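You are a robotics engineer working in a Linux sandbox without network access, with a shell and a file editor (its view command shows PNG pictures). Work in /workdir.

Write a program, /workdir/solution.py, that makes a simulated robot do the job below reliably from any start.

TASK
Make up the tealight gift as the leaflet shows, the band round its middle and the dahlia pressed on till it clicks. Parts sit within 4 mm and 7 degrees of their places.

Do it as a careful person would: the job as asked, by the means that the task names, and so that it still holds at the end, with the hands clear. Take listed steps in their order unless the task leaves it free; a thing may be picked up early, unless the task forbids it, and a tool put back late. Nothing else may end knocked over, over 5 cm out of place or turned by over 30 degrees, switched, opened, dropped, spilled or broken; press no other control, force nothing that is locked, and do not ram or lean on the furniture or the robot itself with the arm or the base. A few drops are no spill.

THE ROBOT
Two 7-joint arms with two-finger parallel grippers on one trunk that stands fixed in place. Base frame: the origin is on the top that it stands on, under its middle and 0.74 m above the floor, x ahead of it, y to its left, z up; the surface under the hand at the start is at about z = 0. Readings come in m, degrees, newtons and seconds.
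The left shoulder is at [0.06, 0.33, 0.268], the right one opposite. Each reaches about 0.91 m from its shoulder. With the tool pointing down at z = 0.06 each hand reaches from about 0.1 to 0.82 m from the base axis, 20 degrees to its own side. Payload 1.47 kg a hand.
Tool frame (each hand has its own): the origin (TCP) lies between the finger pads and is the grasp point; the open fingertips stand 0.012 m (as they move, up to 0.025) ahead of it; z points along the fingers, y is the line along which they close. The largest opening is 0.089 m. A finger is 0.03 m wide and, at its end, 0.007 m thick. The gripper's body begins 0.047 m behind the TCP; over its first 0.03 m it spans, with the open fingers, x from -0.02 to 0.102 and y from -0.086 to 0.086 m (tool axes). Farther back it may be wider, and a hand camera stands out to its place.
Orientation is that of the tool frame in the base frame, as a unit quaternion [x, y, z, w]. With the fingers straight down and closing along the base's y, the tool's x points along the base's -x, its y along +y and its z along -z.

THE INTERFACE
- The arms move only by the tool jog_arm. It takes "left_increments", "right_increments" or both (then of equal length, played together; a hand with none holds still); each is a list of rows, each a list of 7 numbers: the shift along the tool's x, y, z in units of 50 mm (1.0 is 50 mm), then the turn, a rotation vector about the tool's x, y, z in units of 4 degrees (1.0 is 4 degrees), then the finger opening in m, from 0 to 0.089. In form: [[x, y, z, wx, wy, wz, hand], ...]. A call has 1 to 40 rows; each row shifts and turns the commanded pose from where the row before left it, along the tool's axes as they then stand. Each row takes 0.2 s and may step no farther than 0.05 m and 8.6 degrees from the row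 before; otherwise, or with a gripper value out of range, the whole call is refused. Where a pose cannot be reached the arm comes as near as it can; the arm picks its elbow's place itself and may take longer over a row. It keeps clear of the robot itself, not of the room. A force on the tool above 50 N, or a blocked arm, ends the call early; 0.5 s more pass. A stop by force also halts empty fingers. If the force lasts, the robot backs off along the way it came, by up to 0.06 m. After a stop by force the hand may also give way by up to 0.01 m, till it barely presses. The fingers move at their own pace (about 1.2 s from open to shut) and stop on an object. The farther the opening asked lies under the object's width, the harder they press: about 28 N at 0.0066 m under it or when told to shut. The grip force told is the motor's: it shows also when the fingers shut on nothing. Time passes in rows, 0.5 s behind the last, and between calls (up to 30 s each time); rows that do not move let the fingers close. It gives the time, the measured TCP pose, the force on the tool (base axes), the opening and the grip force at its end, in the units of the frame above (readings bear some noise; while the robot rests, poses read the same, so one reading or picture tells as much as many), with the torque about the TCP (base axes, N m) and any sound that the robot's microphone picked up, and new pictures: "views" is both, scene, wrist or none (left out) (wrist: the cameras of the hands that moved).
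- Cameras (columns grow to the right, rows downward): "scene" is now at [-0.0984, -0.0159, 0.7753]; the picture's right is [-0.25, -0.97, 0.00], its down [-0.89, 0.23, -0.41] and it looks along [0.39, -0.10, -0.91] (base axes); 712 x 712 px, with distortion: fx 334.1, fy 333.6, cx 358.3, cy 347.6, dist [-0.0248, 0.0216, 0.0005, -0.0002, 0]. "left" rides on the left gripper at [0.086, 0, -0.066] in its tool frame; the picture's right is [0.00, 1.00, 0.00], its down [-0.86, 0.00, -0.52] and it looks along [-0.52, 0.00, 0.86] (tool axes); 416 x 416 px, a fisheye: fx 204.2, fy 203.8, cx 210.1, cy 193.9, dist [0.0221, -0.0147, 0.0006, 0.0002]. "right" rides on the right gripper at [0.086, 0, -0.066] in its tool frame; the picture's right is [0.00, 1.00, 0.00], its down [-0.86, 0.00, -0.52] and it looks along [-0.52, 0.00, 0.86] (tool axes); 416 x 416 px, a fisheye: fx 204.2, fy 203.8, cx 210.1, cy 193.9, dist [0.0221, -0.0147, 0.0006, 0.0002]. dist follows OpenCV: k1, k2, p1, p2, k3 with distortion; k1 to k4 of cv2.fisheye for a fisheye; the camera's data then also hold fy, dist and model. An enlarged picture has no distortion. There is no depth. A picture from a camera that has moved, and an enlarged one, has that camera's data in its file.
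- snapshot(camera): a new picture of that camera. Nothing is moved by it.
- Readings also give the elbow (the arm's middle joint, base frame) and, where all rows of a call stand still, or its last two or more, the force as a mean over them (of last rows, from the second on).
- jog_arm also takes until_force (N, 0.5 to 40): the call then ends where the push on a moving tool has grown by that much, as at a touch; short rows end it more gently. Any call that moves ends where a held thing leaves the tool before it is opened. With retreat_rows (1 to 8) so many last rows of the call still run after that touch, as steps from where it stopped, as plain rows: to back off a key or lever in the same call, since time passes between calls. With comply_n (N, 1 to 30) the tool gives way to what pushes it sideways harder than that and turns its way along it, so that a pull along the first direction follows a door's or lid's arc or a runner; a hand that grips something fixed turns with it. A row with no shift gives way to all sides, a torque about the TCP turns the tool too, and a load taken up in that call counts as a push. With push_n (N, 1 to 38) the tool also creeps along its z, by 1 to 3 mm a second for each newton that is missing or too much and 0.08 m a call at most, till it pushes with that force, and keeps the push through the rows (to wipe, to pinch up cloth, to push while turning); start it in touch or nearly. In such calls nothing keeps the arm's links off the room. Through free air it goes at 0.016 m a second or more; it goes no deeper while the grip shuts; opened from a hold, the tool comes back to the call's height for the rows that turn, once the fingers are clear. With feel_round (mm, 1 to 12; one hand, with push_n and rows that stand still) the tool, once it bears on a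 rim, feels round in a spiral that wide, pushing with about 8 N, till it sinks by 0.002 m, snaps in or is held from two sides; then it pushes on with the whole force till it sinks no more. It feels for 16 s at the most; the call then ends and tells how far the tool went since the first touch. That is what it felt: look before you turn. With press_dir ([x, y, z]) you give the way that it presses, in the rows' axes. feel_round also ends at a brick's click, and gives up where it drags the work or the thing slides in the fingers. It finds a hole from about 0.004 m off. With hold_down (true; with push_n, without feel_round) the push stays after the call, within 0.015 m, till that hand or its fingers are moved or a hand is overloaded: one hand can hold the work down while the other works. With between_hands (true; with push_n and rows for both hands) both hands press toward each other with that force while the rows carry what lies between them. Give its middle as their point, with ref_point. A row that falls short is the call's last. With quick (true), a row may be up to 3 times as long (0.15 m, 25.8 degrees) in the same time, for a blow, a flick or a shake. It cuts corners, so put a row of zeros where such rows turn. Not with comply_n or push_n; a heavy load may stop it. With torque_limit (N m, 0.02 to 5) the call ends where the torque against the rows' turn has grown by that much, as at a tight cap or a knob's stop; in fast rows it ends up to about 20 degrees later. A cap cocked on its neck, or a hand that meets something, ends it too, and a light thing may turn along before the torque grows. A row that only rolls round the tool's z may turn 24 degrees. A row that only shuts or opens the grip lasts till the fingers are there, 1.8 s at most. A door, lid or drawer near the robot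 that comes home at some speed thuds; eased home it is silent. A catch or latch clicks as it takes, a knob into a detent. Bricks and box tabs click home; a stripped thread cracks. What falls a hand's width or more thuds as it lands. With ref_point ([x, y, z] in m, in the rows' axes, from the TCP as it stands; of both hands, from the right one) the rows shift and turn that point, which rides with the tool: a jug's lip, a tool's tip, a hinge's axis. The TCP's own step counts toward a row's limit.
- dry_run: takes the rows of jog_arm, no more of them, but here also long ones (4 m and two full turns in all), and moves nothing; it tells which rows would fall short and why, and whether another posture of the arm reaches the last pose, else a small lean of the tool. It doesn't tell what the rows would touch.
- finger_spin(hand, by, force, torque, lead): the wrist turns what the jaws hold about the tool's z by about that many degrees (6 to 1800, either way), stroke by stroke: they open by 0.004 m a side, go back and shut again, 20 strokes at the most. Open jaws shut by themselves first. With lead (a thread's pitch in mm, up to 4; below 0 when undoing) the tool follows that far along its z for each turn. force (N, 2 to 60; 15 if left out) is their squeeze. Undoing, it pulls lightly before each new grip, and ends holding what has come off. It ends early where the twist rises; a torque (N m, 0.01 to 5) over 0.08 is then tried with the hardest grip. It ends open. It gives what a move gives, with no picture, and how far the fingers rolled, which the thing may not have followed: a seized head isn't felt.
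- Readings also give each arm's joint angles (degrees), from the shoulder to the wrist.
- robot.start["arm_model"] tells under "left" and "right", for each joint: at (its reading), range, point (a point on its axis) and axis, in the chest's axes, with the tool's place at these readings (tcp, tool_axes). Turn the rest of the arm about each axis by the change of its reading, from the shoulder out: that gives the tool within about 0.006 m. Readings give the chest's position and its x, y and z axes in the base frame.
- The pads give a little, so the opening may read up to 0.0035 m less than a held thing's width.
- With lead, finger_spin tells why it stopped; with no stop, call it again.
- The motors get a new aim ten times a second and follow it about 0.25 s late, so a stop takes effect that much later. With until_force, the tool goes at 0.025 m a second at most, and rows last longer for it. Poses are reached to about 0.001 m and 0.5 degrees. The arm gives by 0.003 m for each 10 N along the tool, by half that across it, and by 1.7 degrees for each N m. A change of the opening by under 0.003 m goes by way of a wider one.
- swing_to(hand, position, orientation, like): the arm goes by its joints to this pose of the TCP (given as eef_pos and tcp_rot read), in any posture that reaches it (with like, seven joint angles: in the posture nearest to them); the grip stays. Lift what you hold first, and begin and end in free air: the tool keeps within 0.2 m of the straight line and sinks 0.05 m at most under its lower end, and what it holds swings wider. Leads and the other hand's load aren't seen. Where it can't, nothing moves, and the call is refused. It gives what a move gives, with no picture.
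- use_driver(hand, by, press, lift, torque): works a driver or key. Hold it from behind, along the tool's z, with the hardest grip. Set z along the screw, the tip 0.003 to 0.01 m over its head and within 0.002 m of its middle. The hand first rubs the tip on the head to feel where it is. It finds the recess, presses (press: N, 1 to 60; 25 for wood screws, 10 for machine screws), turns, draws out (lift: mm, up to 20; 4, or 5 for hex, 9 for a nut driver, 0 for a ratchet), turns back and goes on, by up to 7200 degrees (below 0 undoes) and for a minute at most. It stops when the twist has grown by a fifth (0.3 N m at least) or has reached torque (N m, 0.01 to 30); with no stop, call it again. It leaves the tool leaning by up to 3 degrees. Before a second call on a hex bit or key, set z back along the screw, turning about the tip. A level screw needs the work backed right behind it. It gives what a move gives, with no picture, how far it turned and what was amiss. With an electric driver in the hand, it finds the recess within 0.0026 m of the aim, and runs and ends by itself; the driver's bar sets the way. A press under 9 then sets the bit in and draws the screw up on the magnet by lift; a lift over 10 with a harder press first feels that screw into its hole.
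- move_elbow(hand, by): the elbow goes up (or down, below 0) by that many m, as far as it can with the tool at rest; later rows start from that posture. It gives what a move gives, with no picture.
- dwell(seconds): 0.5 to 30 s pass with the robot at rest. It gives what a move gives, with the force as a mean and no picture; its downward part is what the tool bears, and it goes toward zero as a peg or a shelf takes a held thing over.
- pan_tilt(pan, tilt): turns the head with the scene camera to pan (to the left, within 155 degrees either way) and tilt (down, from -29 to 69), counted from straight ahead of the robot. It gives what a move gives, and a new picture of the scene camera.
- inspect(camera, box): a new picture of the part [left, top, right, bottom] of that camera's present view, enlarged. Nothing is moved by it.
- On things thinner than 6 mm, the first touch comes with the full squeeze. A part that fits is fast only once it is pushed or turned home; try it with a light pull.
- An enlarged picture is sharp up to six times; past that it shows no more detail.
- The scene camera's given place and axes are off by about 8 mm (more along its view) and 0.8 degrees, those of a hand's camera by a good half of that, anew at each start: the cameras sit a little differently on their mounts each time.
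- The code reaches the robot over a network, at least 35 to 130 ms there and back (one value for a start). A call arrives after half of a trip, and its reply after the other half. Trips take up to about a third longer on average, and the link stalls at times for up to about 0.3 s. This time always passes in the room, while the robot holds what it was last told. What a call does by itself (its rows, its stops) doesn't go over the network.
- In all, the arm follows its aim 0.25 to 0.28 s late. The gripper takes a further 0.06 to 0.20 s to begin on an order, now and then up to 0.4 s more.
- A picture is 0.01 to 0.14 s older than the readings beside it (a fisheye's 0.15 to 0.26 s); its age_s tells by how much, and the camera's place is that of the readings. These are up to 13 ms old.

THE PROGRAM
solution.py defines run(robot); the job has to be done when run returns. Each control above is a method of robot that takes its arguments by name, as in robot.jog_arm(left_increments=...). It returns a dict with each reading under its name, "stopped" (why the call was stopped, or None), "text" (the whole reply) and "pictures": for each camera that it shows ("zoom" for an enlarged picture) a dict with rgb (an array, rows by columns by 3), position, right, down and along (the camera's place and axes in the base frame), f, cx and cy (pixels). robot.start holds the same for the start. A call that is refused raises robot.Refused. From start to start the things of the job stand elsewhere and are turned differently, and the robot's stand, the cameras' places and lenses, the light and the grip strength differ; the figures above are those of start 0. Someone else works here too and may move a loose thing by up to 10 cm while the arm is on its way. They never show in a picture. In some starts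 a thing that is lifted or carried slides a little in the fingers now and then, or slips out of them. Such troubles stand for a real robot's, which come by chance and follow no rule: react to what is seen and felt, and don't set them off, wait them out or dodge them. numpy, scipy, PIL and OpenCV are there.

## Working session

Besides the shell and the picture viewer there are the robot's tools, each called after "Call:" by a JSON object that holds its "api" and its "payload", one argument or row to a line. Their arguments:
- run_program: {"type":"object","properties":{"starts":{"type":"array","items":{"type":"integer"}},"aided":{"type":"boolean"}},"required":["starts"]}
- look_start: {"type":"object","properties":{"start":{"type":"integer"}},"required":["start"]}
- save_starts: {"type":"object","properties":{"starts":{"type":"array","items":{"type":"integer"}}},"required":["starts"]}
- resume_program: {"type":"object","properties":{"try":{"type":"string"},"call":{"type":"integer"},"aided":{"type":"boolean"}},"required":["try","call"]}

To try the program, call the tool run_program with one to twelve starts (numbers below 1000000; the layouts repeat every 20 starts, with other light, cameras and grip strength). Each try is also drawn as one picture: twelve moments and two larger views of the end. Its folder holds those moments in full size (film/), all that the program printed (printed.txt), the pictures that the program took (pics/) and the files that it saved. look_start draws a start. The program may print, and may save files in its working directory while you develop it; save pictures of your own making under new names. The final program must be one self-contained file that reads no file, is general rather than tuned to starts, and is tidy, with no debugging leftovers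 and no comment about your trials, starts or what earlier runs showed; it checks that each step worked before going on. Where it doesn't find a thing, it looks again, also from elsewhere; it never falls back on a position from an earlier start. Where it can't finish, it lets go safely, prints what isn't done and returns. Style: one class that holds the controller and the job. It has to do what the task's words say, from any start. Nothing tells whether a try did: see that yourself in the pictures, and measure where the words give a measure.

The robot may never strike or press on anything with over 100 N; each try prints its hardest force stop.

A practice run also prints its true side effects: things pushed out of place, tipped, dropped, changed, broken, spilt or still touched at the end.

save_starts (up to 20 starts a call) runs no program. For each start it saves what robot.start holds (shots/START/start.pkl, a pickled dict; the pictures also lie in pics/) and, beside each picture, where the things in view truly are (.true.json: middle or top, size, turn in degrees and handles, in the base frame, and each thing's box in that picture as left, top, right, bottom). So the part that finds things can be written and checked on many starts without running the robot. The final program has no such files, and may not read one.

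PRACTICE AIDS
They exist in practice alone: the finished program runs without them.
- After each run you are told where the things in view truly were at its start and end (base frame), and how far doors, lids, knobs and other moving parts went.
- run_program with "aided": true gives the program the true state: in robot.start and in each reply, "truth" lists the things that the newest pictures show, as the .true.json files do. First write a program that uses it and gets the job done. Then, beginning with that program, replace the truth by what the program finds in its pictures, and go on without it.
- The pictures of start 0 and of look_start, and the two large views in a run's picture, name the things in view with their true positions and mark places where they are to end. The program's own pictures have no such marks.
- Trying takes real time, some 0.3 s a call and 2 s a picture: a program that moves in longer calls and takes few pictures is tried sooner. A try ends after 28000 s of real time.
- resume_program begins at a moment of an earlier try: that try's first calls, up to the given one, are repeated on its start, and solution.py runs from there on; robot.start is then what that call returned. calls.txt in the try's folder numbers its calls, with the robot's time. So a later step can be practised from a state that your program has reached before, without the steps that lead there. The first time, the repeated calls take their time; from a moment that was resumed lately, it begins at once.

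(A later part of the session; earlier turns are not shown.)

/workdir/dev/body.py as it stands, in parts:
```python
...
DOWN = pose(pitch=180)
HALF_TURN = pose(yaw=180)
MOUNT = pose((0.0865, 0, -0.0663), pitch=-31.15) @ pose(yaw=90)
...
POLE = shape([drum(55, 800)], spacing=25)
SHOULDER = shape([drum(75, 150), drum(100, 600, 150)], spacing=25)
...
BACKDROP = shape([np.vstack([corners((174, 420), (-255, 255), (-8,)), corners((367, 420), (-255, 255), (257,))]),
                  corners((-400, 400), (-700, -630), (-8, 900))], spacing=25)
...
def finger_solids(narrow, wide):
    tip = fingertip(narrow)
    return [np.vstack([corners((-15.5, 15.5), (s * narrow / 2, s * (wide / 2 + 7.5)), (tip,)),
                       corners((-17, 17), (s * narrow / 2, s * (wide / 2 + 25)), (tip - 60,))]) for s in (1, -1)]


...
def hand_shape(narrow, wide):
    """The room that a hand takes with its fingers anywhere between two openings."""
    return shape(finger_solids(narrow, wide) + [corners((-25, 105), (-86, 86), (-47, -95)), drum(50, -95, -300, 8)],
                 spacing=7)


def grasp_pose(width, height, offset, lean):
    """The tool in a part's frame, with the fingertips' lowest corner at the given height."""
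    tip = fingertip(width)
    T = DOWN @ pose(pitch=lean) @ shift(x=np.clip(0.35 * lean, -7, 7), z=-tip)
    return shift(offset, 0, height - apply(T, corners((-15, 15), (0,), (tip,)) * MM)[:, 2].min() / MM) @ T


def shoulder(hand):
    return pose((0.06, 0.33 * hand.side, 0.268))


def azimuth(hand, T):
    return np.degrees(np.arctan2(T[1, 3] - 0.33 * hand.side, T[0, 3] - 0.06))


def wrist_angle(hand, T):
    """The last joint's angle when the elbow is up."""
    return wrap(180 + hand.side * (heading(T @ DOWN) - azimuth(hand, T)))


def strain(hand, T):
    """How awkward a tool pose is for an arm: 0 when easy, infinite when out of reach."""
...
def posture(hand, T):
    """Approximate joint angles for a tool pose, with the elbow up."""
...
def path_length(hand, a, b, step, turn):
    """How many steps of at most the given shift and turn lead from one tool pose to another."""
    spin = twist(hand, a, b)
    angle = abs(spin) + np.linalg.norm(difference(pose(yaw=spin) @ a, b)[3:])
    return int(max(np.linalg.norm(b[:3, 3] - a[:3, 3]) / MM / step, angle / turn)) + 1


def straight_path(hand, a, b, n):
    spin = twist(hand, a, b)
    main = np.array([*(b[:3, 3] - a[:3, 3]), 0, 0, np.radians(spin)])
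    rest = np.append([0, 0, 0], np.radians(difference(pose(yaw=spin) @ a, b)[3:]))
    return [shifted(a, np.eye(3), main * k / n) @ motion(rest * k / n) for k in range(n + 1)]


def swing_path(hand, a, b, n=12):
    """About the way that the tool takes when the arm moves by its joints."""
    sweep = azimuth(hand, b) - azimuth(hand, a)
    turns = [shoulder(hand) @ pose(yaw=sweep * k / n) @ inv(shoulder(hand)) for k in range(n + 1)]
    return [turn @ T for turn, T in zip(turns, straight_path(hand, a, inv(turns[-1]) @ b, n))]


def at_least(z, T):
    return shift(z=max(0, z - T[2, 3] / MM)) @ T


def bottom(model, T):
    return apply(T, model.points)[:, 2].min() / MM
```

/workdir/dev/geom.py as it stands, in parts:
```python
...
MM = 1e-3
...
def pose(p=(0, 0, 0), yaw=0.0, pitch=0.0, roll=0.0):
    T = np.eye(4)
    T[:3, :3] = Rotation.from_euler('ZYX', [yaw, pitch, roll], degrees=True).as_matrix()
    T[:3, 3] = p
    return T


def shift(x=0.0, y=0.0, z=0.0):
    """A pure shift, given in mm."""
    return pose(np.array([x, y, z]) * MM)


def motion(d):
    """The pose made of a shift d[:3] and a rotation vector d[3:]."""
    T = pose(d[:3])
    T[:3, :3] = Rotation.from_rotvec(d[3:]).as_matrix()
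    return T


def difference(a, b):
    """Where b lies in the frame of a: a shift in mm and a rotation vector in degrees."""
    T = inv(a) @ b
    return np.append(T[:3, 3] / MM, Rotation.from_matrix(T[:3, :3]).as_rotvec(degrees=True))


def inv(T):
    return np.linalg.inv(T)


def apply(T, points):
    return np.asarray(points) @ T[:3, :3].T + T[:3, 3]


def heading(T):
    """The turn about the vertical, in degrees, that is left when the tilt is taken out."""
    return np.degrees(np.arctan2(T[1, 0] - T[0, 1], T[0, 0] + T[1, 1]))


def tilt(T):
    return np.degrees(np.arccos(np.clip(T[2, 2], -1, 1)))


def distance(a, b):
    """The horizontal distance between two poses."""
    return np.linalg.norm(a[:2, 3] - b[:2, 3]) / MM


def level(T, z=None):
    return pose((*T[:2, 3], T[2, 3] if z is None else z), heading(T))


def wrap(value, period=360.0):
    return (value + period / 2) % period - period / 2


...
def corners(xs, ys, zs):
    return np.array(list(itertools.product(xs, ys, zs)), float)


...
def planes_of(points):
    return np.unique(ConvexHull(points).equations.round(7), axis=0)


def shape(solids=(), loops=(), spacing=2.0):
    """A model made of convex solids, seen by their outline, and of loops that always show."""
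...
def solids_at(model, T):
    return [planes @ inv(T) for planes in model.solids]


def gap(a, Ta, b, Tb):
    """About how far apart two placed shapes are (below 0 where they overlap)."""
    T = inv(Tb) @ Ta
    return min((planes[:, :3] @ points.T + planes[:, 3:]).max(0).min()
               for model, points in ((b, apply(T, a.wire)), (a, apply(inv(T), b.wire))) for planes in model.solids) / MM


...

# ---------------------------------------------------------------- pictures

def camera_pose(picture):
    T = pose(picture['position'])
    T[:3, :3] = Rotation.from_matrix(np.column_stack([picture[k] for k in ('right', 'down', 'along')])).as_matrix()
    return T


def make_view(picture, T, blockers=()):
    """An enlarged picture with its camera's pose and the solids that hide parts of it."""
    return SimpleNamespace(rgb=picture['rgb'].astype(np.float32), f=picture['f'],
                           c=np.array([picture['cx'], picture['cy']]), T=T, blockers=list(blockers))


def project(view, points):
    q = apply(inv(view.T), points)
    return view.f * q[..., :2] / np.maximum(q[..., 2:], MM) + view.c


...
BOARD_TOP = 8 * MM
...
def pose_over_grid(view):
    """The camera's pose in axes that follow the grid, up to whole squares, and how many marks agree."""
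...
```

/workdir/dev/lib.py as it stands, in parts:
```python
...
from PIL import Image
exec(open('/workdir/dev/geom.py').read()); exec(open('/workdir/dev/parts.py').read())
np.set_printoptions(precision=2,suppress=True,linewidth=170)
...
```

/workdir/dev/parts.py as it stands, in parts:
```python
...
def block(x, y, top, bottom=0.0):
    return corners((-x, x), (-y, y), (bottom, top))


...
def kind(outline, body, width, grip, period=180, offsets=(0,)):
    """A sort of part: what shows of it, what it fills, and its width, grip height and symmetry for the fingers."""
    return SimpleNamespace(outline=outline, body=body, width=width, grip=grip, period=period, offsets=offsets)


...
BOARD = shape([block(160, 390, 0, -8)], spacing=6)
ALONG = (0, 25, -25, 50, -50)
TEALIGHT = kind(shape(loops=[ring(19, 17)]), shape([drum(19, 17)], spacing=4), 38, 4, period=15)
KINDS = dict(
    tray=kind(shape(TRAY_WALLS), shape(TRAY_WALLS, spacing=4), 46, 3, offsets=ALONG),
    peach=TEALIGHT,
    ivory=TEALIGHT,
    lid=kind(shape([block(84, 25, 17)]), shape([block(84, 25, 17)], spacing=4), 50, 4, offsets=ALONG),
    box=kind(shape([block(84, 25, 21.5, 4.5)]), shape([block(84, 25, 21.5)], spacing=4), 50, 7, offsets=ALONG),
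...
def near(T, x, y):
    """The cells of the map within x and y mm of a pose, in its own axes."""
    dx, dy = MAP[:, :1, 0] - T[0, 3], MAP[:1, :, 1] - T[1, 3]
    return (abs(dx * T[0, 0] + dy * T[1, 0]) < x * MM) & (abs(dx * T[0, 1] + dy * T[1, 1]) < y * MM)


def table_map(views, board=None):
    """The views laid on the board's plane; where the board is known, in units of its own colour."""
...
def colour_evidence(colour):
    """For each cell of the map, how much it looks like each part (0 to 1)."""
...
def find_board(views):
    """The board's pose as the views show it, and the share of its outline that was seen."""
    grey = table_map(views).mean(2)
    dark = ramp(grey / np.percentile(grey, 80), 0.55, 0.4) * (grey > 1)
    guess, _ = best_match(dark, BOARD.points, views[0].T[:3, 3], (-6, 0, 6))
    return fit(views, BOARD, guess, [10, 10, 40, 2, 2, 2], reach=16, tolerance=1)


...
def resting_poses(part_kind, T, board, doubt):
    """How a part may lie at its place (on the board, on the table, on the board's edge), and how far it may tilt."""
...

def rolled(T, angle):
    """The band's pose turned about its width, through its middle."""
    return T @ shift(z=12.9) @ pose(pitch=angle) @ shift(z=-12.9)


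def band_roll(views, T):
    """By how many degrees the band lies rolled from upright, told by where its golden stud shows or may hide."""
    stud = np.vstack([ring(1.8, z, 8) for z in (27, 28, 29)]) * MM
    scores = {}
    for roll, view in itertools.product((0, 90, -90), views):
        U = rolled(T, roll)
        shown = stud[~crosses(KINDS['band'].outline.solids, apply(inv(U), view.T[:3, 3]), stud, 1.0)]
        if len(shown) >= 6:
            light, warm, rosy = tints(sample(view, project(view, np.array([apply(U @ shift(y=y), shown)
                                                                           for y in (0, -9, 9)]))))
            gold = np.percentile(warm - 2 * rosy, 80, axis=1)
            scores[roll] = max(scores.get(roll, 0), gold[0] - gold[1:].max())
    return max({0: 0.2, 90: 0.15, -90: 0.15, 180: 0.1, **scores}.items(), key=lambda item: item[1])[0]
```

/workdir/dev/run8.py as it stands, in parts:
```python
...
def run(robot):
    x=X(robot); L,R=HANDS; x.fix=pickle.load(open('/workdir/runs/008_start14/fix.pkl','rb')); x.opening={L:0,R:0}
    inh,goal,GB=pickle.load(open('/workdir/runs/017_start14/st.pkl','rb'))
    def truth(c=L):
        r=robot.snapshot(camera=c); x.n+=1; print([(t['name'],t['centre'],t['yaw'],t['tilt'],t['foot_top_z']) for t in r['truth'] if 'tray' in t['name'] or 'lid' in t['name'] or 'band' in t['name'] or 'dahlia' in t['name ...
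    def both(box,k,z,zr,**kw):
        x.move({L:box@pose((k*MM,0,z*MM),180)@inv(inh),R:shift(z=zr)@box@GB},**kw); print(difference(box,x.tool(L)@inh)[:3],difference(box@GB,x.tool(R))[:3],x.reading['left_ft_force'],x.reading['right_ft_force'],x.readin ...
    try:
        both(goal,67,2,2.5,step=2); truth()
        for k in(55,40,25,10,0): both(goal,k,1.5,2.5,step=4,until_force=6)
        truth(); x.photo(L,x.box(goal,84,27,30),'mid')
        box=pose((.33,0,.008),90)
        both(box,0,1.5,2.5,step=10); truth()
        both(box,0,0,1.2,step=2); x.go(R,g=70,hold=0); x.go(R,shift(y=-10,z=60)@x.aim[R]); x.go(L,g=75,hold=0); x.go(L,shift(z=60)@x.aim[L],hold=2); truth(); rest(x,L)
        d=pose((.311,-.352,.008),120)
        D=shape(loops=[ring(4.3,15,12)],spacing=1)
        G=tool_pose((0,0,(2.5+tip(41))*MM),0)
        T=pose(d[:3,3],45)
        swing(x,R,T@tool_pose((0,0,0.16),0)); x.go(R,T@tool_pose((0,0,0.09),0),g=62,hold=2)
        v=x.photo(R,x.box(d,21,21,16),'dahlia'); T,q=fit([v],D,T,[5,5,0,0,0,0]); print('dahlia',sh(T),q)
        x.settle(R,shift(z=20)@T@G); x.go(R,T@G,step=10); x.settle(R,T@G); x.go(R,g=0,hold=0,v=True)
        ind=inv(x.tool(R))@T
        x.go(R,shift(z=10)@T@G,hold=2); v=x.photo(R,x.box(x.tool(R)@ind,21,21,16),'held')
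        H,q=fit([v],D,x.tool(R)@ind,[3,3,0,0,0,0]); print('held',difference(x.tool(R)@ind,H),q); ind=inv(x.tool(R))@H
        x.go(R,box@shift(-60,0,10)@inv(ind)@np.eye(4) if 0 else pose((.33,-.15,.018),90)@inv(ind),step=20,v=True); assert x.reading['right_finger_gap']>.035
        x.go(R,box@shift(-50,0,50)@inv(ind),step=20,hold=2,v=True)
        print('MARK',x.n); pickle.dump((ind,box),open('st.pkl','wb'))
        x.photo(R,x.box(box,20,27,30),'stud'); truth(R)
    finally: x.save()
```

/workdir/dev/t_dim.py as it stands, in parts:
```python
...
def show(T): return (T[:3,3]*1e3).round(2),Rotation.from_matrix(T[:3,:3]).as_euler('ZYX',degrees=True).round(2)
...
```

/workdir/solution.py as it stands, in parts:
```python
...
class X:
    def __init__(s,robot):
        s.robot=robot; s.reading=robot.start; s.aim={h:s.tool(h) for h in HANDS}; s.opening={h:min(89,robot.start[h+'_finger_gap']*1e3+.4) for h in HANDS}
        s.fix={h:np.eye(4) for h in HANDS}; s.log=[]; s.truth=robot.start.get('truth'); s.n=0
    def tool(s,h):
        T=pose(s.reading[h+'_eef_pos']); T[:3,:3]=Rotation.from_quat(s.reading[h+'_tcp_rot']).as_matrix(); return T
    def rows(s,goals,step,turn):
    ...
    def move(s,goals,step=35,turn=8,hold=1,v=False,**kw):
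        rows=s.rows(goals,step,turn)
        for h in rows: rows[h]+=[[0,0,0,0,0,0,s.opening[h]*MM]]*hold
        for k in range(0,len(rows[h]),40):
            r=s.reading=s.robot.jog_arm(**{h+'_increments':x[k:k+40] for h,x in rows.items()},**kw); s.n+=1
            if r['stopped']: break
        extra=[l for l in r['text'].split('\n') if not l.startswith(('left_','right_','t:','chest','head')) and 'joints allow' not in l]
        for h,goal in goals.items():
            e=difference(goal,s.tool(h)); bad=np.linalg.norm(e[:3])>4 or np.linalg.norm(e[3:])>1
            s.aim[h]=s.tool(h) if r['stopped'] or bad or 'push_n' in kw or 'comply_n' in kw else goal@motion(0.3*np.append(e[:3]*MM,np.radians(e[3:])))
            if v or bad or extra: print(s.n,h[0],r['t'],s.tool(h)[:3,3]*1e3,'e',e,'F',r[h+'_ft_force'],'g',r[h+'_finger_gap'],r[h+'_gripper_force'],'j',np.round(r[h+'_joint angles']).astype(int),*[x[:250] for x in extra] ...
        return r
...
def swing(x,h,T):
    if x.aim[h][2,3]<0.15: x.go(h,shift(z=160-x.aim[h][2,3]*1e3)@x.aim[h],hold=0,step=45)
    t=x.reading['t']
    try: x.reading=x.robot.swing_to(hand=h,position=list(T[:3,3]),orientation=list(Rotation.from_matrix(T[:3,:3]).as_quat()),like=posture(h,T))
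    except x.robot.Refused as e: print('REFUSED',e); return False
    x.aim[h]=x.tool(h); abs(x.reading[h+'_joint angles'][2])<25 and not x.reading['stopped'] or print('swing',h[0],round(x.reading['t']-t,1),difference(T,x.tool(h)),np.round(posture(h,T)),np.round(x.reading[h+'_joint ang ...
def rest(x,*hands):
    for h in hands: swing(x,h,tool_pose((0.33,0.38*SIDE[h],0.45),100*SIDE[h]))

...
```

```bash
cd /workdir; sed -i '/^TABLE = shape/d' dev/body.py; cat > dev/job.py <<'E'


# ---------------------------------------------------------------- the controller and the job

SLOTS = (('peach', 60), ('peach', -60), ('ivory', 20), ('ivory', -20))
TRAY_FLOOR, LID_SEAT, BAND_TOP = 1.3, 4.5, 25.8
OVERHANG = 37
LEANS = (0, 10, -10, 20, -20, 35, 50)
WORK_ZONE = block(95, 50, 40)


def sits_at(part, goal, tolerance=3.0):
    """Whether a part was measured to lie at a pose, in any of its symmetric turns."""
    if not part.sure:
        return False
    T, points = inv(goal) @ part.T, part.kind.body.points
    askew = abs(wrap(heading(T), 180)) if part.kind.period == 180 else 0
    return max(distance(goal, part.T), askew) < tolerance and abs(apply(T, points) - points)[:, 2].max() < 3 * MM


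def either_way(T):
    return [T, T @ HALF_TURN]


def facing(T, direction):
    """T or its half turn, whichever points more like the other pose."""
    return T if T[:3, 0] @ direction[:3, 0] > 0 else T @ HALF_TURN


class GiftMaker:
    """Keeps a model of the table and works from it; a step that goes wrong raises RuntimeError and is redone."""

    def __init__(self, robot):
        self.robot, self.reading, self.moving = robot, robot.start, False
        self.hands = [SimpleNamespace(name=name, side=side, aim=None, opening=80.0, mount=np.eye(4), part=None,
                                      grip=None, source=None) for name, side in (('left', 1), ('right', -1))]
        self.parts = [self.new_part(name) for name in 'lid tray dahlia band peach peach ivory ivory'.split()]
        self.furniture = [(POLE, pose())] + [(SHOULDER, level(shoulder(hand), 0)) for hand in self.hands]
        self.board = self.bench = self.reserved = None
        self.scene_error = np.eye(4)
        self.clicked = False

    # ------------------------------------------------------------ the model of the table

    @staticmethod
    def new_part(name, T=None):
        return SimpleNamespace(name=name, kind=KINDS[name], T=T, sure=False, roll=0, failed=[])

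    def part(self, name):
        """The part of that name, which has to have been seen."""
        part = next((p for p in self.parts if p.name == name), None)
        if part and part.T is None:
            raise RuntimeError(f'the {name} is nowhere to be seen')
        return part

    def others(self, *skip):
        return [p for p in self.parts if p.T is not None and not any(p is s for s in skip)]

    def riders(self, base):
        """The loose parts that move along with the tray or the box."""
        if base.T is None or base.name not in ('tray', 'box'):
            return []
        names, size = (('peach', 'ivory'), (75, 12, 6)) if base.name == 'tray' else (('band',), (96, 8, 6))
        return [p for p in self.others(*(hand.part for hand in self.hands))
                if p.name in names and (abs(difference(base.T, p.T)[:3]) < size).all()]

    def note(self, part, T):
        """Records that a part has moved, with what rides on it."""
        for rider in self.riders(part):
            rider.T = T @ inv(part.T) @ rider.T
        part.T = T

    def room(self, model, T, *skip):
        """The gap between a placed shape and the parts or furniture around it."""
        return min([gap(model, T, p.kind.body, p.T) for p in self.others(*skip) if distance(p.T, T) < 260]
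                   + [gap(model, T, *thing) - 8 for thing in self.furniture])

    def hand_room(self, hand, T, narrow, wide, *skip):
        """The gap around a hand at a pose; below 0 also where it is out of reach or meets the board or table."""
        model = hand_shape(round(narrow), round(wide))
        if strain(hand, T) == np.inf or not self.above_floor(model, T, 0.7):
            return -1
        return min([self.room(model, T, *skip)] + [gap(model, T, hand_shape(50, 50), self.tool(other))
                                                   for other in self.hands if other is not hand and other.part])

    def above_floor(self, model, T, margin):
        low = bottom(model, T)
        return low > 8 + margin or (low > margin and gap(model, T, BOARD, self.board) > margin)

    def lies_well(self, part):
        """Whether a part lies upright and level on the board, so that it can be gripped exactly."""
        d = difference(self.board, part.T)
        return not part.roll and tilt(part.T) < 2 and (abs(d[:3]) < (155, 385, 2.5)).all()

    # ------------------------------------------------------------ moving the arms

    def tool(self, hand):
        T = pose(self.reading[hand.name + '_eef_pos'])
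        T[:3, :3] = Rotation.from_quat(self.reading[hand.name + '_tcp_rot']).as_matrix()
        return T

    def finger_gap(self, hand):
        return self.reading[hand.name + '_finger_gap'] / MM

    def order(self, control, **arguments):
        """Runs a control of the robot, listens, and checks that the hands still hold their parts."""
        self.reading = getattr(self.robot, control)(**arguments)
        self.moving = control != 'dwell'
        self.clicked |= any(line.startswith('heard') and ('snap' in line or 'click' in line)
                            for line in self.reading['text'].splitlines())
        for hand in self.hands:
            if hand.part:
                self.note(hand.part, self.tool(hand) @ hand.grip)
        for hand in self.hands:
            if hand.part and abs(self.finger_gap(hand) - hand.part.kind.width) > 5:
                part, hand.part = hand.part, None
                raise RuntimeError(f'the {part.name} slipped out of the fingers')

    def move_together(self, goals, step=30.0, turn=8.0, touch=None):
        """Moves hands straight to their goals, or till they meet a force of touch N; tells whether they did."""
        starts = [self.tool(hand) if hand.aim is None else hand.aim for hand, _ in goals]
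        n = max(path_length(hand, start, T, step, turn) for start, (hand, T) in zip(starts, goals))
        rows = {}
        for start, (hand, T) in zip(starts, goals):
            path, hand.aim = straight_path(hand, start, T, n), None
            rows[hand.name + '_increments'] = [
                (difference(a, b) / [50, 50, 50, 4, 4, 4]).round(5).tolist() + [float(hand.opening * MM)]
                for a, b in zip(path, path[1:])]
        guard = {'until_force': touch} if touch else {}
        for k in range(0, n, 40):
            self.order('jog_arm', **{key: value[k:k + 40] for key, value in rows.items()}, **guard)
            stopped = self.reading['stopped']
            if stopped and touch and 'as was asked' in stopped:
                return True
            if stopped:
                raise RuntimeError(stopped)
        for start, (hand, T) in zip(starts, goals):
            miss = difference(T, self.tool(hand))
            if np.linalg.norm(miss[:3]) > 8 or np.linalg.norm(miss[3:]) > 3:
                raise RuntimeError(f'the {hand.name} hand fell short of its goal')
            # Part of the miss is chance; the rest, more of it after a long way, shows where the arm really aims.
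            share = min(1, 0.4 + np.linalg.norm(T[:3, 3] - start[:3, 3]) / 0.15)
            hand.aim = T @ motion(share * np.append(miss[:3] * MM, np.radians(miss[3:])))
        return False

    def move(self, hand, T, **how):
        return self.move_together([(hand, T)], **how)

    def settle(self, hand, T, tolerance=0.45):
        """Moves a hand till its reading agrees with the pose."""
        for _ in range(8):
            if (abs(difference(T, self.tool(hand))) < tolerance * np.array([1, 1, 1.5, 0.8, 0.8, 0.6])).all():
                break
            self.move(hand, T, step=12)

    def set_fingers(self, hand, opening):
        hand.opening = opening
        self.order('jog_arm', **{hand.name + '_increments': [[0, 0, 0, 0, 0, 0, float(opening * MM)]]})

    def swing(self, hand, T):
        hand.aim = None
        self.order('swing_to', hand=hand.name, position=T[:3, 3].tolist(), like=posture(hand, T),
                   orientation=Rotation.from_matrix(T[:3, :3]).as_quat().tolist())
        if self.reading['stopped']:
            raise RuntimeError(self.reading['stopped'])

    def go(self, hand, T):
        """Takes an empty hand through free air to a pose."""
        def is_clear(path, margin):
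            return self.board is None or all(self.hand_room(hand, U, 40, 75) > margin for U in path[1:-1])

        here = self.tool(hand)
        if path_length(hand, here, T, 160, 25) > 1 or not is_clear(straight_path(hand, here, T, 6), 5):
            if here[2, 3] < 0.15:
                self.move(hand, at_least(160, here))
            high = at_least(160, T)
            ways = [[high]] + [[pose((x, y, 0.32)) @ pose(-high[:3, 3]) @ high, high] for x, y in (
                (0.33, np.clip(T[1, 3], -0.15, 0.15)), (0.36, 0.25 * hand.side))]
            for way in ways:
                stops = [self.tool(hand)] + way
                if all(is_clear(swing_path(hand, a, b), 8) for a, b in zip(stops, way)):
                    break
            else:
                raise RuntimeError(f'the {hand.name} hand has no clear way')
            for stop in way:
                self.swing(hand, stop)
        if np.linalg.norm(difference(self.tool(hand), T)) > 3:
            self.move(hand, T)

    def park(self, hand):
        """Takes a hand up and aside, from where its camera overlooks that side of the table."""
        self.go(hand, pose((0.30, 0.43 * hand.side, 0.45), 180) @ DOWN)

    def travel(self, hand, T):
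        """Takes a hand to a pose after the other one, if idle, has made way."""
        for other in self.hands:
            if other is not hand and not other.part:
                self.park(other)
        self.go(hand, T)

    # ------------------------------------------------------------ looking

    def zoom(self, camera, uv, size):
        """An enlarged picture of the square that holds these pixels."""
        uv = np.clip(uv, 0, size - 1)
        half = np.clip(np.ptp(uv, axis=0).max() / 2 + 3, 35, size // 2 - 1)
        centre = np.clip((uv.min(0) + uv.max(0)) / 2, half, size - 1 - half)
        box = [int(value) for value in (*(centre - half), *(centre + half))]
        return self.robot.inspect(camera=camera, box=box)['pictures']['zoom']

    def photo(self, hand, points):
        """An enlarged view of these points from a hand at rest."""
        if self.moving:
            self.order('dwell', seconds=0.5)
        tool, lens = self.tool(hand), self.robot.start['pictures'][hand.name]
        q = apply(inv(tool @ MOUNT), points)
        r = np.hypot(q[:, :1], q[:, 1:2]) + 1e-9
        picture = self.zoom(hand.name, q[:, :2] / r * np.arctan2(r, q[:, 2:]) * lens['f'] + [lens['cx'], lens['cy']],
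                            len(lens['rgb']))
        T = camera_pose(picture)
        T[:3, 3] = tool[:3, 3] - T[:3, :3] @ inv(MOUNT)[:3, 3]
        fingers = [planes_of(apply(self.tool(h), solid * MM)) for h in self.hands
                   for solid in finger_solids(self.finger_gap(h) - 1, self.finger_gap(h) + 1)]
        return make_view(picture, T @ hand.mount, fingers)

    def photo_of(self, hand, part, margin):
        points = part.kind.body.points
        return self.photo(hand, apply(part.T, points + np.sign(points.round(6)) * [margin * MM, margin * MM, 0]))

    def showing(self, view, part):
        """The view, with the parts that may hide this one."""
        hiding = [solid for p in self.others(part) if distance(p.T, part.T) < 150
                  and gap(p.kind.body, p.T, part.kind.body, part.T) < 25 for solid in solids_at(p.kind.body, p.T)]
        return SimpleNamespace(**{**vars(view), 'blockers': view.blockers + hiding})

    def scene_views(self):
        head = self.robot.pan_tilt(pan=0, tilt=62)['pictures']['scene']
        whole = make_view(head, camera_pose(head))
        pictures = [self.zoom('scene', project(whole, corners((0.06, 0.58), (y - 0.22, y + 0.22), (0,))),
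                              len(head['rgb'])) for y in (0.38, 0, -0.38)]
        return [make_view(picture, self.scene_error @ camera_pose(picture)) for picture in pictures]

    def overview(self, hand):
        y = self.tool(hand)[1, 3] * 0.85
        return self.photo(hand, corners((0.08, 0.54), (y - 0.22, y + 0.22), (0,)))

    def calibrate(self, hand):
        """Finds how a hand's camera sits on its mount, from views of the board's grid."""
        for y in (40, 130, -40):
            pairs = []
            for yaw, lean in ((10, 30), (40, -10), (110, 15), (170, 35), (200, -5)):
                T = pose(yaw=yaw * hand.side) @ DOWN @ pose(pitch=lean)
                T[:3, 3] = (0.33, y * MM * hand.side, BOARD_TOP) - apply(T @ MOUNT, [0, 0, 0.19])
                if pairs:
                    self.move(hand, T)
                else:
                    hand.mount = np.eye(4)
                    self.travel(hand, T)
                view = self.photo(hand, apply(T @ MOUNT, corners((-0.6, 0.6), (-0.6, 0.5), (1,))))
                pairs.append((view.T, *pose_over_grid(view)))
            pairs = [(told, seen) for told, seen, marks in pairs if marks > 60]
            if len(pairs) >= 4:
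                hand.mount, misfit = mount_error(pairs)
                if np.median(abs(misfit).max(1)) < 0.7:
                    return
        raise RuntimeError(f"the {hand.name} camera can't be checked against the board's grid")

    def get_bearings(self):
        """Finds the board, and corrects all three cameras."""
        for hand in self.hands:
            self.park(hand)
        self.scene_error = np.eye(4)
        seen, quality = find_board(self.scene_views())
        if quality < 0.3:
            raise RuntimeError('the board is nowhere to be seen')
        self.board = level(seen, BOARD_TOP)
        self.furniture[3:] = [(BACKDROP, self.board)]
        views = []
        for hand in self.hands:
            self.calibrate(hand)
            self.park(hand)
            views.append(self.overview(hand))
        board, quality = fit(views, BOARD, self.board, [30, 30, 0, 0, 0, 2], reach=8, tolerance=1.2)
        if quality < 0.4:
            raise RuntimeError("the board's edges don't show clearly")
        self.board, self.scene_error = board, board @ inv(seen)
        self.furniture[3:] = [(BACKDROP, board)]

    def search(self, views, wanted):
        """Looks for the wanted parts in views from one place; gives those that don't show."""
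        evidence = colour_evidence(table_map(views, self.board))
        for name in [part.name for part in wanted]:
            taken = near(self.board @ shift(x=480), 300, 270)
            for other in self.others(*wanted):
                if evidence[other.name] is evidence[name]:
                    taken |= near(other.T, 26, 26)
            T, score = find_part(name, evidence, views[0].T[:3, 3], taken)
            if score < 0.42:
                continue
            part = min((p for p in wanted if p.name == name), key=lambda p: 1e3 if p.T is None else distance(p.T, T))
            wanted = [p for p in wanted if p is not part]
            if part.T is None:
                part.T = T
            elif not part.sure or distance(part.T, T) > 8:
                riders = self.riders(part) if distance(part.T, T) > 8 else []
                for moved in [part] + riders:
                    moved.sure = False
                    moved.T = facing(T, part.T) if moved is part else moved.T
                wanted += [p for p in riders if not any(p is w for w in wanted)]
        return wanted

    def survey(self):
        """Finds all parts, first with the head's camera, then from other places with those of the hands."""
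        for hand in self.hands:
            self.park(hand)
        settled = [p for base in self.others() for p in self.riders(base) if p.sure]
        missing = self.search(self.scene_views(), [p for p in self.parts if not any(p is s for s in settled)])
        for lookout, hand in itertools.product((None, 0.13), self.hands):
            if missing:
                if lookout:
                    self.travel(hand, pose((0.33, lookout * hand.side, 0.36), 180) @ DOWN)
                missing = self.search([self.overview(hand)], missing)

    def locate(self, part, plan):
        """Measures a part from two or three places around the planned grasp."""
        hand, hover = plan.hand, shift(z=60) @ plan.start @ plan.grasp
        axes = pose(yaw=heading(hover @ DOWN))
        around = [axes @ shift(x, y, 55) @ inv(axes) @ hover
                  for x, y in ((70, 0), (40, 70), (40, -70), (0, 80), (0, -80), (-40, 0))]
        around = [T for T in around if self.hand_room(hand, T, 40, 75) > 10]
        hand.opening, views, part.sure = plan.opening, [], False
        for place in around[:1] + [hover] + around[1:2]:
            self.travel(hand, place)
            views.append(self.showing(self.photo_of(hand, part, 28), part))
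            if len(views) > 1 or not around:
                T, quality = find_pose(views, part.kind, part.T, self.board)
                if quality > 0.5:
                    part.T, part.sure = T, True
                    part.roll = band_roll(views, T) if part.name == 'band' else 0
                    return
        raise RuntimeError(f'the {part.name} is not where it was')

    def look_again(self, view, part, doubt=6):
        """Corrects the place of a part that lies about where it was; tells whether it showed there."""
        T, quality = measure([self.showing(view, part)], part.kind, [(part.T, 0)], doubt)
        part.sure = quality > 0.4
        if part.sure:
            self.note(part, T)
        return part.sure

    def confirm(self, hand, part):
        if not self.look_again(self.photo_of(hand, part, 14), part):
            raise RuntimeError(f'the {part.name} is not where it was')

    def check_grip(self, hand):
        """Measures how the held part sits in the fingers now."""
        part, view = hand.part, self.photo_of(hand, hand.part, 10)
        tool = self.tool(hand)
        T, quality = fit([view], part.kind.outline, part.T, [5, 0.7, 5, 0, 6, 0.5], tool[:3, :3])
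        if quality < 0.35 or np.linalg.norm(difference(part.T, T)[:3]) > 7:
            raise RuntimeError(f'the {part.name} has shifted in the fingers')
        hand.grip, part.T = inv(tool) @ T, T

    # ------------------------------------------------------------ planning

    def route(self, hand, part, start, grip, goal):
        """The ends of the lowest clear, level way for a part held by grip from start to above goal; or None."""
        body, width, riders = part.kind.body, part.kind.width, self.riders(part)
        for lift in (24, 32, 42, 56):
            height = max(bottom(body, goal), 8) + lift - min(12, max(0, bottom(body, goal) - 12))
            a, b = (shift(z=height - bottom(body, T)) @ T @ inv(grip) for T in (start, goal))
            if all(self.room(body, T @ grip, part, *riders) > 3.5 and self.hand_room(hand, T, width, width, part) > 3.5
                   for T in straight_path(hand, a, b, path_length(hand, a, b, 18, 12))):
                return a, b
        return None

    def plan(self, part, goals=(), hands=None, leans=LEANS, turns=None, offsets=None, height=None):
        """The easiest clear way to grip a part and take it to one of the goals (none: only to grip it); or None."""
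        width, riders = part.kind.width, self.riders(part)
        starts = [part.T @ pose(yaw=turn) for turn in turns or range(0, 360, part.kind.period)]
        grasps = [(hand, grasp_pose(width, (height or part.kind.grip) + extra, offset, lean),
                   1.5 * abs(lean) + 0.3 * abs(offset) + 15 * extra)
                  for hand, lean, offset, extra in itertools.product(
                      hands or self.hands, leans, offsets or part.kind.offsets, (0,) if height else (0, 3))]
        queue = []
        for g, (hand, grasp, price) in enumerate(grasps):
            ends = [(e, strain(hand, goal @ grasp) + 0.03 * distance(goal, part.T), wrist_angle(hand, goal @ grasp),
                     azimuth(hand, goal)) for e, goal in enumerate(goals)]
            for s, start in enumerate(starts):
                T = start @ grasp
                cost = price + max(strain(hand, T), strain(hand, at_least(160, T))) + 50 * sum(
                    name == hand.name and np.linalg.norm(difference(T, U)) < 25 for name, U in part.failed)
                wrist, bearing = wrist_angle(hand, T), azimuth(hand, start)
                queue += [(cost + more + 0.15 * abs(hand.side * (w - wrist) + b - bearing), 0, g, s, e)
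                          for e, more, w, b in ends or [(0, 0.05 * abs(wrist), wrist, bearing)] if cost + more < np.inf]

        def crowding(room):
            return np.inf if room < 0.7 else 4 * max(0, 10 - room)

        @cache
        def at_start(g, s):
            hand, grasp, _ = grasps[g]
            path = [starts[s] @ grasp, starts[s] @ shift(z=20) @ grasp, shift(z=60) @ starts[s] @ grasp]
            return min((price + crowding(min(self.hand_room(hand, T, width, opening, part, *riders) for T in path)),
                        opening) for opening, price in ((width + 18, 0), (width + 9, 12)))

        @cache
        def at_goal(g, e):
            hand, grasp, _ = grasps[g]
            bases = [p for p in self.others() if distance(p.T, goals[e]) < 65 and p.name in ('tray', 'band', 'box')]
            skip = [part, *riders, *bases, *(rider for base in bases for rider in self.riders(base))]
            return crowding(self.hand_room(hand, goals[e] @ grasp, width, width + 10, *skip))

        heapq.heapify(queue)
        blocked = 0
        while queue and blocked < 25:
            cost, stage, g, s, e = heapq.heappop(queue)
            hand, grasp, _ = grasps[g]
            if stage < (2 if goals else 1):
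                cost += at_goal(g, e) if stage else at_start(g, s)[0]
                if cost < np.inf:
                    heapq.heappush(queue, (cost, stage + 1, g, s, e))
            elif not goals or self.route(hand, part, starts[s], inv(grasp), goals[e]):
                return SimpleNamespace(part=part, hand=hand, grasp=grasp, start=starts[s], opening=at_start(g, s)[1],
                                       goal=goals[e] if goals else None, cost=cost)
            else:
                blocked += 1
        return None

    def free_spots(self, part):
        """Some nearby poses on the board that both hands reach, away from other parts and the reserved zone."""
        places = [self.board @ shift(x, y) @ pose(yaw=90) for x in range(-120, 101, 20) for y in range(-300, 301, 20)]
        places = [T for T in places if all(270 < distance(T, shoulder(hand)) < 620 for hand in self.hands)]
        spots = []
        for margin in (25, 12):
            for T in sorted(places, key=lambda T: distance(T, part.T)):
                if (len(spots) < 8 and all(distance(T, U) > 50 for U in spots + [part.T])
                        and gap(part.kind.body, T, *self.reserved) > 10 and self.room(part.kind.body, T, part) > margin):
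                    spots.append(T)
            if len(spots) > 2:
                break
        return [T @ pose(yaw=yaw) for T in spots for yaw in range(0, 360, 180 if part.kind.offsets is ALONG else 45)]

    def choose_bench(self):
        """Picks the place to work at: along the board, in reach of both hands, with few parts in the way."""
        zone, loose = shape([WORK_ZONE], spacing=8), self.others(self.part('tray'))

        def cost(T):
            gaps = [gap(p.kind.body, p.T, zone, T) for p in loose if distance(p.T, T) < 230]
            return sum(100 if g < 0 else max(0, 20 - g) for g in gaps) + 0.15 * distance(T, pose((0.33, 0, 0)))

        self.bench = min((pose((x * MM, y * MM, BOARD_TOP), heading(self.board) + 90)
                          for x in range(300, 371, 14) for y in range(-120, 121, 20)), key=cost)
        self.reserved = (zone, self.bench)

    # ------------------------------------------------------------ picking and placing

    def grasp(self, plan, also_see=None):
        """Grips a part as planned, after a last look from above."""
        hand, part = plan.hand, plan.part
        part.T, hand.opening = plan.start, plan.opening
        part.failed.append((hand.name, part.T @ plan.grasp))
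        self.travel(hand, shift(z=60) @ part.T @ plan.grasp)
        if abs(self.finger_gap(hand) - plan.opening) > 2:
            self.set_fingers(hand, plan.opening)
        for seen in filter(None, (part, also_see)):
            self.confirm(hand, seen)
        T = part.T @ plan.grasp
        self.settle(hand, part.T @ shift(z=24) @ plan.grasp, 1.0)
        if self.move(hand, T, step=5, touch=4) and self.move(hand, T, step=3, touch=4):
            raise RuntimeError(f'the fingers met something beside the {part.name}')
        self.settle(hand, T, 0.7)
        self.set_fingers(hand, 0)
        part.sure = False
        if abs(self.finger_gap(hand) - part.kind.width) > 4.5:
            self.release(hand, plan.opening)
            raise RuntimeError(f'the fingers missed the {part.name}')
        part.failed.pop()
        x, _, z, _, pitch, _ = difference(self.tool(hand), T)
        hand.part, hand.source = part, part.T
        hand.grip = pose((x * MM, 0, z * MM), pitch=pitch) @ inv(plan.grasp)

    def release(self, hand, opening=None):
        """Lets go and lifts the hand off."""
        part, hand.part = hand.part, None
        self.set_fingers(hand, opening or part.kind.width + 10)
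        self.move(hand, shift(z=60) @ self.tool(hand), step=15)

    def carry(self, hand, goals):
        """Carries the held part to above the first of the goals that it has a clear way to."""
        for goal in goals:
            ends = self.route(hand, hand.part, hand.part.T, hand.grip, goal)
            if ends:
                self.move(hand, ends[0], step=10)
                self.move(hand, ends[1], step=20, turn=6)
                return
        raise RuntimeError(f'the {hand.part.name} has no clear way')

    def lower(self, hand, goal, entry, force, tolerance=0.45):
        """Lines the held part up at the entry height, lowers it till it bears, and gives its height over the goal."""
        self.settle(hand, shift(z=entry) @ goal @ inv(hand.grip), tolerance)
        for _ in range(2):
            self.move(hand, shift(z=-3) @ goal @ inv(hand.grip), step=3, touch=force)
            height = (hand.part.T[2, 3] - goal[2, 3]) / MM
            if height < 2:
                break
        return height

    def put_down(self, hand, goal):
        self.carry(hand, [goal])
        if self.lower(hand, goal, 14, 2, 1.5) > 9:
            raise RuntimeError(f'something lies under the {hand.part.name}')
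        self.release(hand)

    def set_aside(self, part):
        """Moves a measured part to a free spot on the board; a band that has rolled over is turned up on the way."""
        spots, plans = self.free_spots(part), []
        if part.roll:
            # It is set down on an edge, from which it tips onto its bottom.
            goals = [rolled(T, -70 * np.sign(part.roll)) for T in spots]
            goals = [shift(z=8 - bottom(part.kind.outline, T)) @ T for T in goals]
            plans = [self.plan(part, [T @ pose(yaw=turn) for T in goals], turns=[turn], leans=(-20, 50))
                     for turn in (0, 180)]
        plan = min(filter(None, plans), key=lambda p: p.cost, default=None) or (spots and self.plan(part, spots))
        if not plan:
            raise RuntimeError(f"the {part.name} can't be moved from where it lies")
        self.grasp(plan)
        self.put_down(plan.hand, plan.goal)
        part.T, part.roll = level(plan.goal, BOARD_TOP), 0

    def fetch(self, part, goals=(), **choices):
        """Grips a part for one of the goals and gives the plan.

        Gives None if the part turns out to be there already, or if it or its neighbour had to be set aside first.
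        """
        plan = (goals and self.plan(part, goals, **choices)) or self.plan(part)
        if not plan:
            part, goals = min(self.others(part), key=lambda p: gap(p.kind.body, p.T, part.kind.body, part.T)), ()
            plan = self.plan(part)
        if not plan:
            raise RuntimeError(f"the {part.name} can't be reached")
        self.locate(part, plan)
        if any(sits_at(part, goal) for goal in goals) and not part.roll:
            return None
        plan = goals and self.lies_well(part) and self.plan(part, goals, **choices)
        if not plan:
            return self.set_aside(part)
        self.grasp(plan)
        return plan

    def make_room(self, *staying):
        """Sets one part aside that lies in the reserved zone; tells whether there was one."""
        for part in self.others(*staying):
            if gap(part.kind.body, part.T, *self.reserved) < 0:
                self.fetch(part)
                return True
        return False

    def assemble(self, plan, base, entry, force):
        """Puts the held part in or on another one, looking at both from close by before each try."""
        hand, part, seat = plan.hand, plan.part, inv(base.T) @ plan.goal
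        for nudge in (0, 0, 0.8, -0.8):
            sides = sorted((65, -65), key=lambda y: distance(part.T, base.T @ seat @ shift(y=y)))
            self.carry(hand, [base.T @ seat @ shift(x, y) for x in (35, 0) for y in sides])
            self.check_grip(hand)
            self.confirm(hand, base)
            goal = base.T @ seat @ shift(x=nudge)
            self.carry(hand, [goal])
            self.clicked = False
            if self.lower(hand, goal, entry, force) < 2.5:
                return goal
        raise RuntimeError(f"the {part.name} won't go on the {base.name}")

    # ------------------------------------------------------------ the steps of the leaflet

    def place_tray(self):
        tray = self.part('tray')
        if not self.make_room(tray):
            plan = self.fetch(tray, either_way(self.bench))
            if plan:
                self.put_down(plan.hand, plan.goal)

    def add_tealight(self, name, slot):
        tray = self.part('tray')
        goal = tray.T @ shift(slot, 0, TRAY_FLOOR)
        loose = [p for p in self.others() if p.name == name and not sits_at(p, tray.T @ shift(-slot, 0, TRAY_FLOOR))]
        if not loose:
            raise RuntimeError(f'one {name} tealight is nowhere to be seen')
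        light = min(loose, key=lambda p: distance(p.T, goal))
        for other in self.others(light):
            if other is not tray and gap(other.kind.body, other.T, light.kind.body, goal) < 2.5:
                along = difference(goal, other.T)[0]
                if other.sure and other.kind is TEALIGHT and abs(along) > 36.5:
                    goal = goal @ shift(x=-np.sign(along) * max(0, 39 - abs(along)))
                elif gap(other.kind.body, other.T, light.kind.body, goal) < -1:
                    return self.fetch(other, either_way(tray.T @ shift(
                        min((x for n, x in SLOTS if n == other.name), default=0,
                            key=lambda x: distance(other.T, tray.T @ shift(x))), 0, TRAY_FLOOR)), leans=(90,))
        plan = self.fetch(light, either_way(goal), leans=(0,), height=11)
        if plan:
            self.assemble(plan, tray, 20, 2)
            self.release(plan.hand)
            view = self.photo_of(plan.hand, tray, 10)
            for part in [tray] + self.riders(tray):
                self.look_again(view, part, 4)

    def close_lid(self):
        lid, tray = self.part('lid'), self.part('tray')
        seat = tray.T @ shift(z=LID_SEAT)
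        if sits_at(lid, seat):
            self.parts = [self.new_part('box', level(lid.T, BOARD_TOP))] + [
                p for p in self.parts if p.name in ('dahlia', 'band')]
            return
        plan = self.fetch(lid, either_way(seat), leans=LEANS[:5])
        if plan:
            self.assemble(plan, tray, 17.5, 3)
            self.release(plan.hand)

    def fit_band(self):
        """The band's bottom has to pass under the tray, so it goes on where the box overhangs the board's edge."""
        box, band = self.part('box'), self.part('band')
        side = 1 if self.board[1, 3] < -0.04 else -1
        outer, inner = self.hands[::side]
        edge = self.board @ shift(difference(self.board, self.bench)[0], side * (390 + OVERHANG - 84)) @ pose(
            yaw=90 * side)
        bench, entry, box.T = facing(self.bench, edge), edge @ shift(112, 0, -8), facing(box.T, edge)
        threaded = bool(self.riders(box))
        if not threaded:
            lane = np.vstack([apply(T, WORK_ZONE * MM) for T in (box.T, bench, edge, edge @ shift(50))])
            self.reserved = (shape([lane / MM], spacing=10), pose())
            if self.make_room(box, band):
                return
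            if not sits_at(band, entry, 6):
                plan = self.fetch(band, either_way(entry))
                if plan:
                    self.put_down(plan.hand, plan.goal)
                return
        for part, hand in ((band, outer), (box, inner)):
            if not part.sure:
                plan = self.plan(part, hands=[hand]) or self.plan(part)
                if not plan:
                    raise RuntimeError(f"the {part.name} can't be reached")
                return self.locate(part, plan)

        threaded = threaded and difference(box.T, band.T)[0] < 73
        self.hold(inner, box, -71.5)
        if not threaded:
            self.move(inner, shift(z=1) @ edge @ inv(inner.grip), step=12, turn=3)
            self.settle(inner, edge @ inv(inner.grip))
        band.T = facing(band.T, edge) @ HALF_TURN
        self.hold(outer, band, -3, box)
        if not threaded:
            self.thread(outer, box)
        self.centre_band(outer, inner, bench)

    def hold(self, hand, part, offset, also_see=None):
        """Grips the box or the band with the hand leaning away from where the other hand will be."""
        plan = self.plan(part, hands=[hand], leans=(-12,), turns=[0], offsets=[offset], height=part.kind.grip)
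        if not plan:
            raise RuntimeError(f"the {part.name} can't be held for sliding the band on")
        self.grasp(plan, also_see)
        hand.source = None

    def thread(self, hand, box):
        """Slides the held band over the overhanging end of the box."""
        for depth in (2.2, 1.4, 3.0, 2.2):
            def at(along):
                return level(box.T, BOARD_TOP) @ shift(along, 0, -depth) @ HALF_TURN @ inv(hand.grip)

            self.move(hand, at(110), step=4)
            self.check_grip(hand)
            self.settle(hand, at(101), 0.35)
            if not (self.move(hand, at(91), step=1.5, touch=3.5) or self.move(hand, at(69), step=3, touch=4)):
                return
        raise RuntimeError("the band won't go over the end of the box")

    def centre_band(self, outer, inner, bench):
        """With both hands: lifts the band clear of the board, brings the gift back, slides the band to the middle."""
        def shift_both(T, along, lift, step):
            return self.move_together([(inner, shift(z=lift + 1) @ T @ inv(inner.grip)),
                                       (outer, T @ shift(along, 0, lift) @ HALF_TURN @ inv(outer.grip))],
                                      step=step, turn=3, touch=8 if step < 5 else None)

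        box, band = inner.part, outer.part
        here = level(box.T, BOARD_TOP)
        inner.grip = inv(self.tool(inner)) @ here
        along = difference(here, band.T)[0]
        if shift_both(here, along, 2, 2) or shift_both(bench, along, 2, 10) or shift_both(bench, 0, 1.5, 4):
            raise RuntimeError('the band sticks on the box')
        for _ in range(3):
            self.check_grip(outer)
            self.confirm(outer, box)
            off = difference(box.T, band.T)[0]
            if abs(off) < 0.8:
                break
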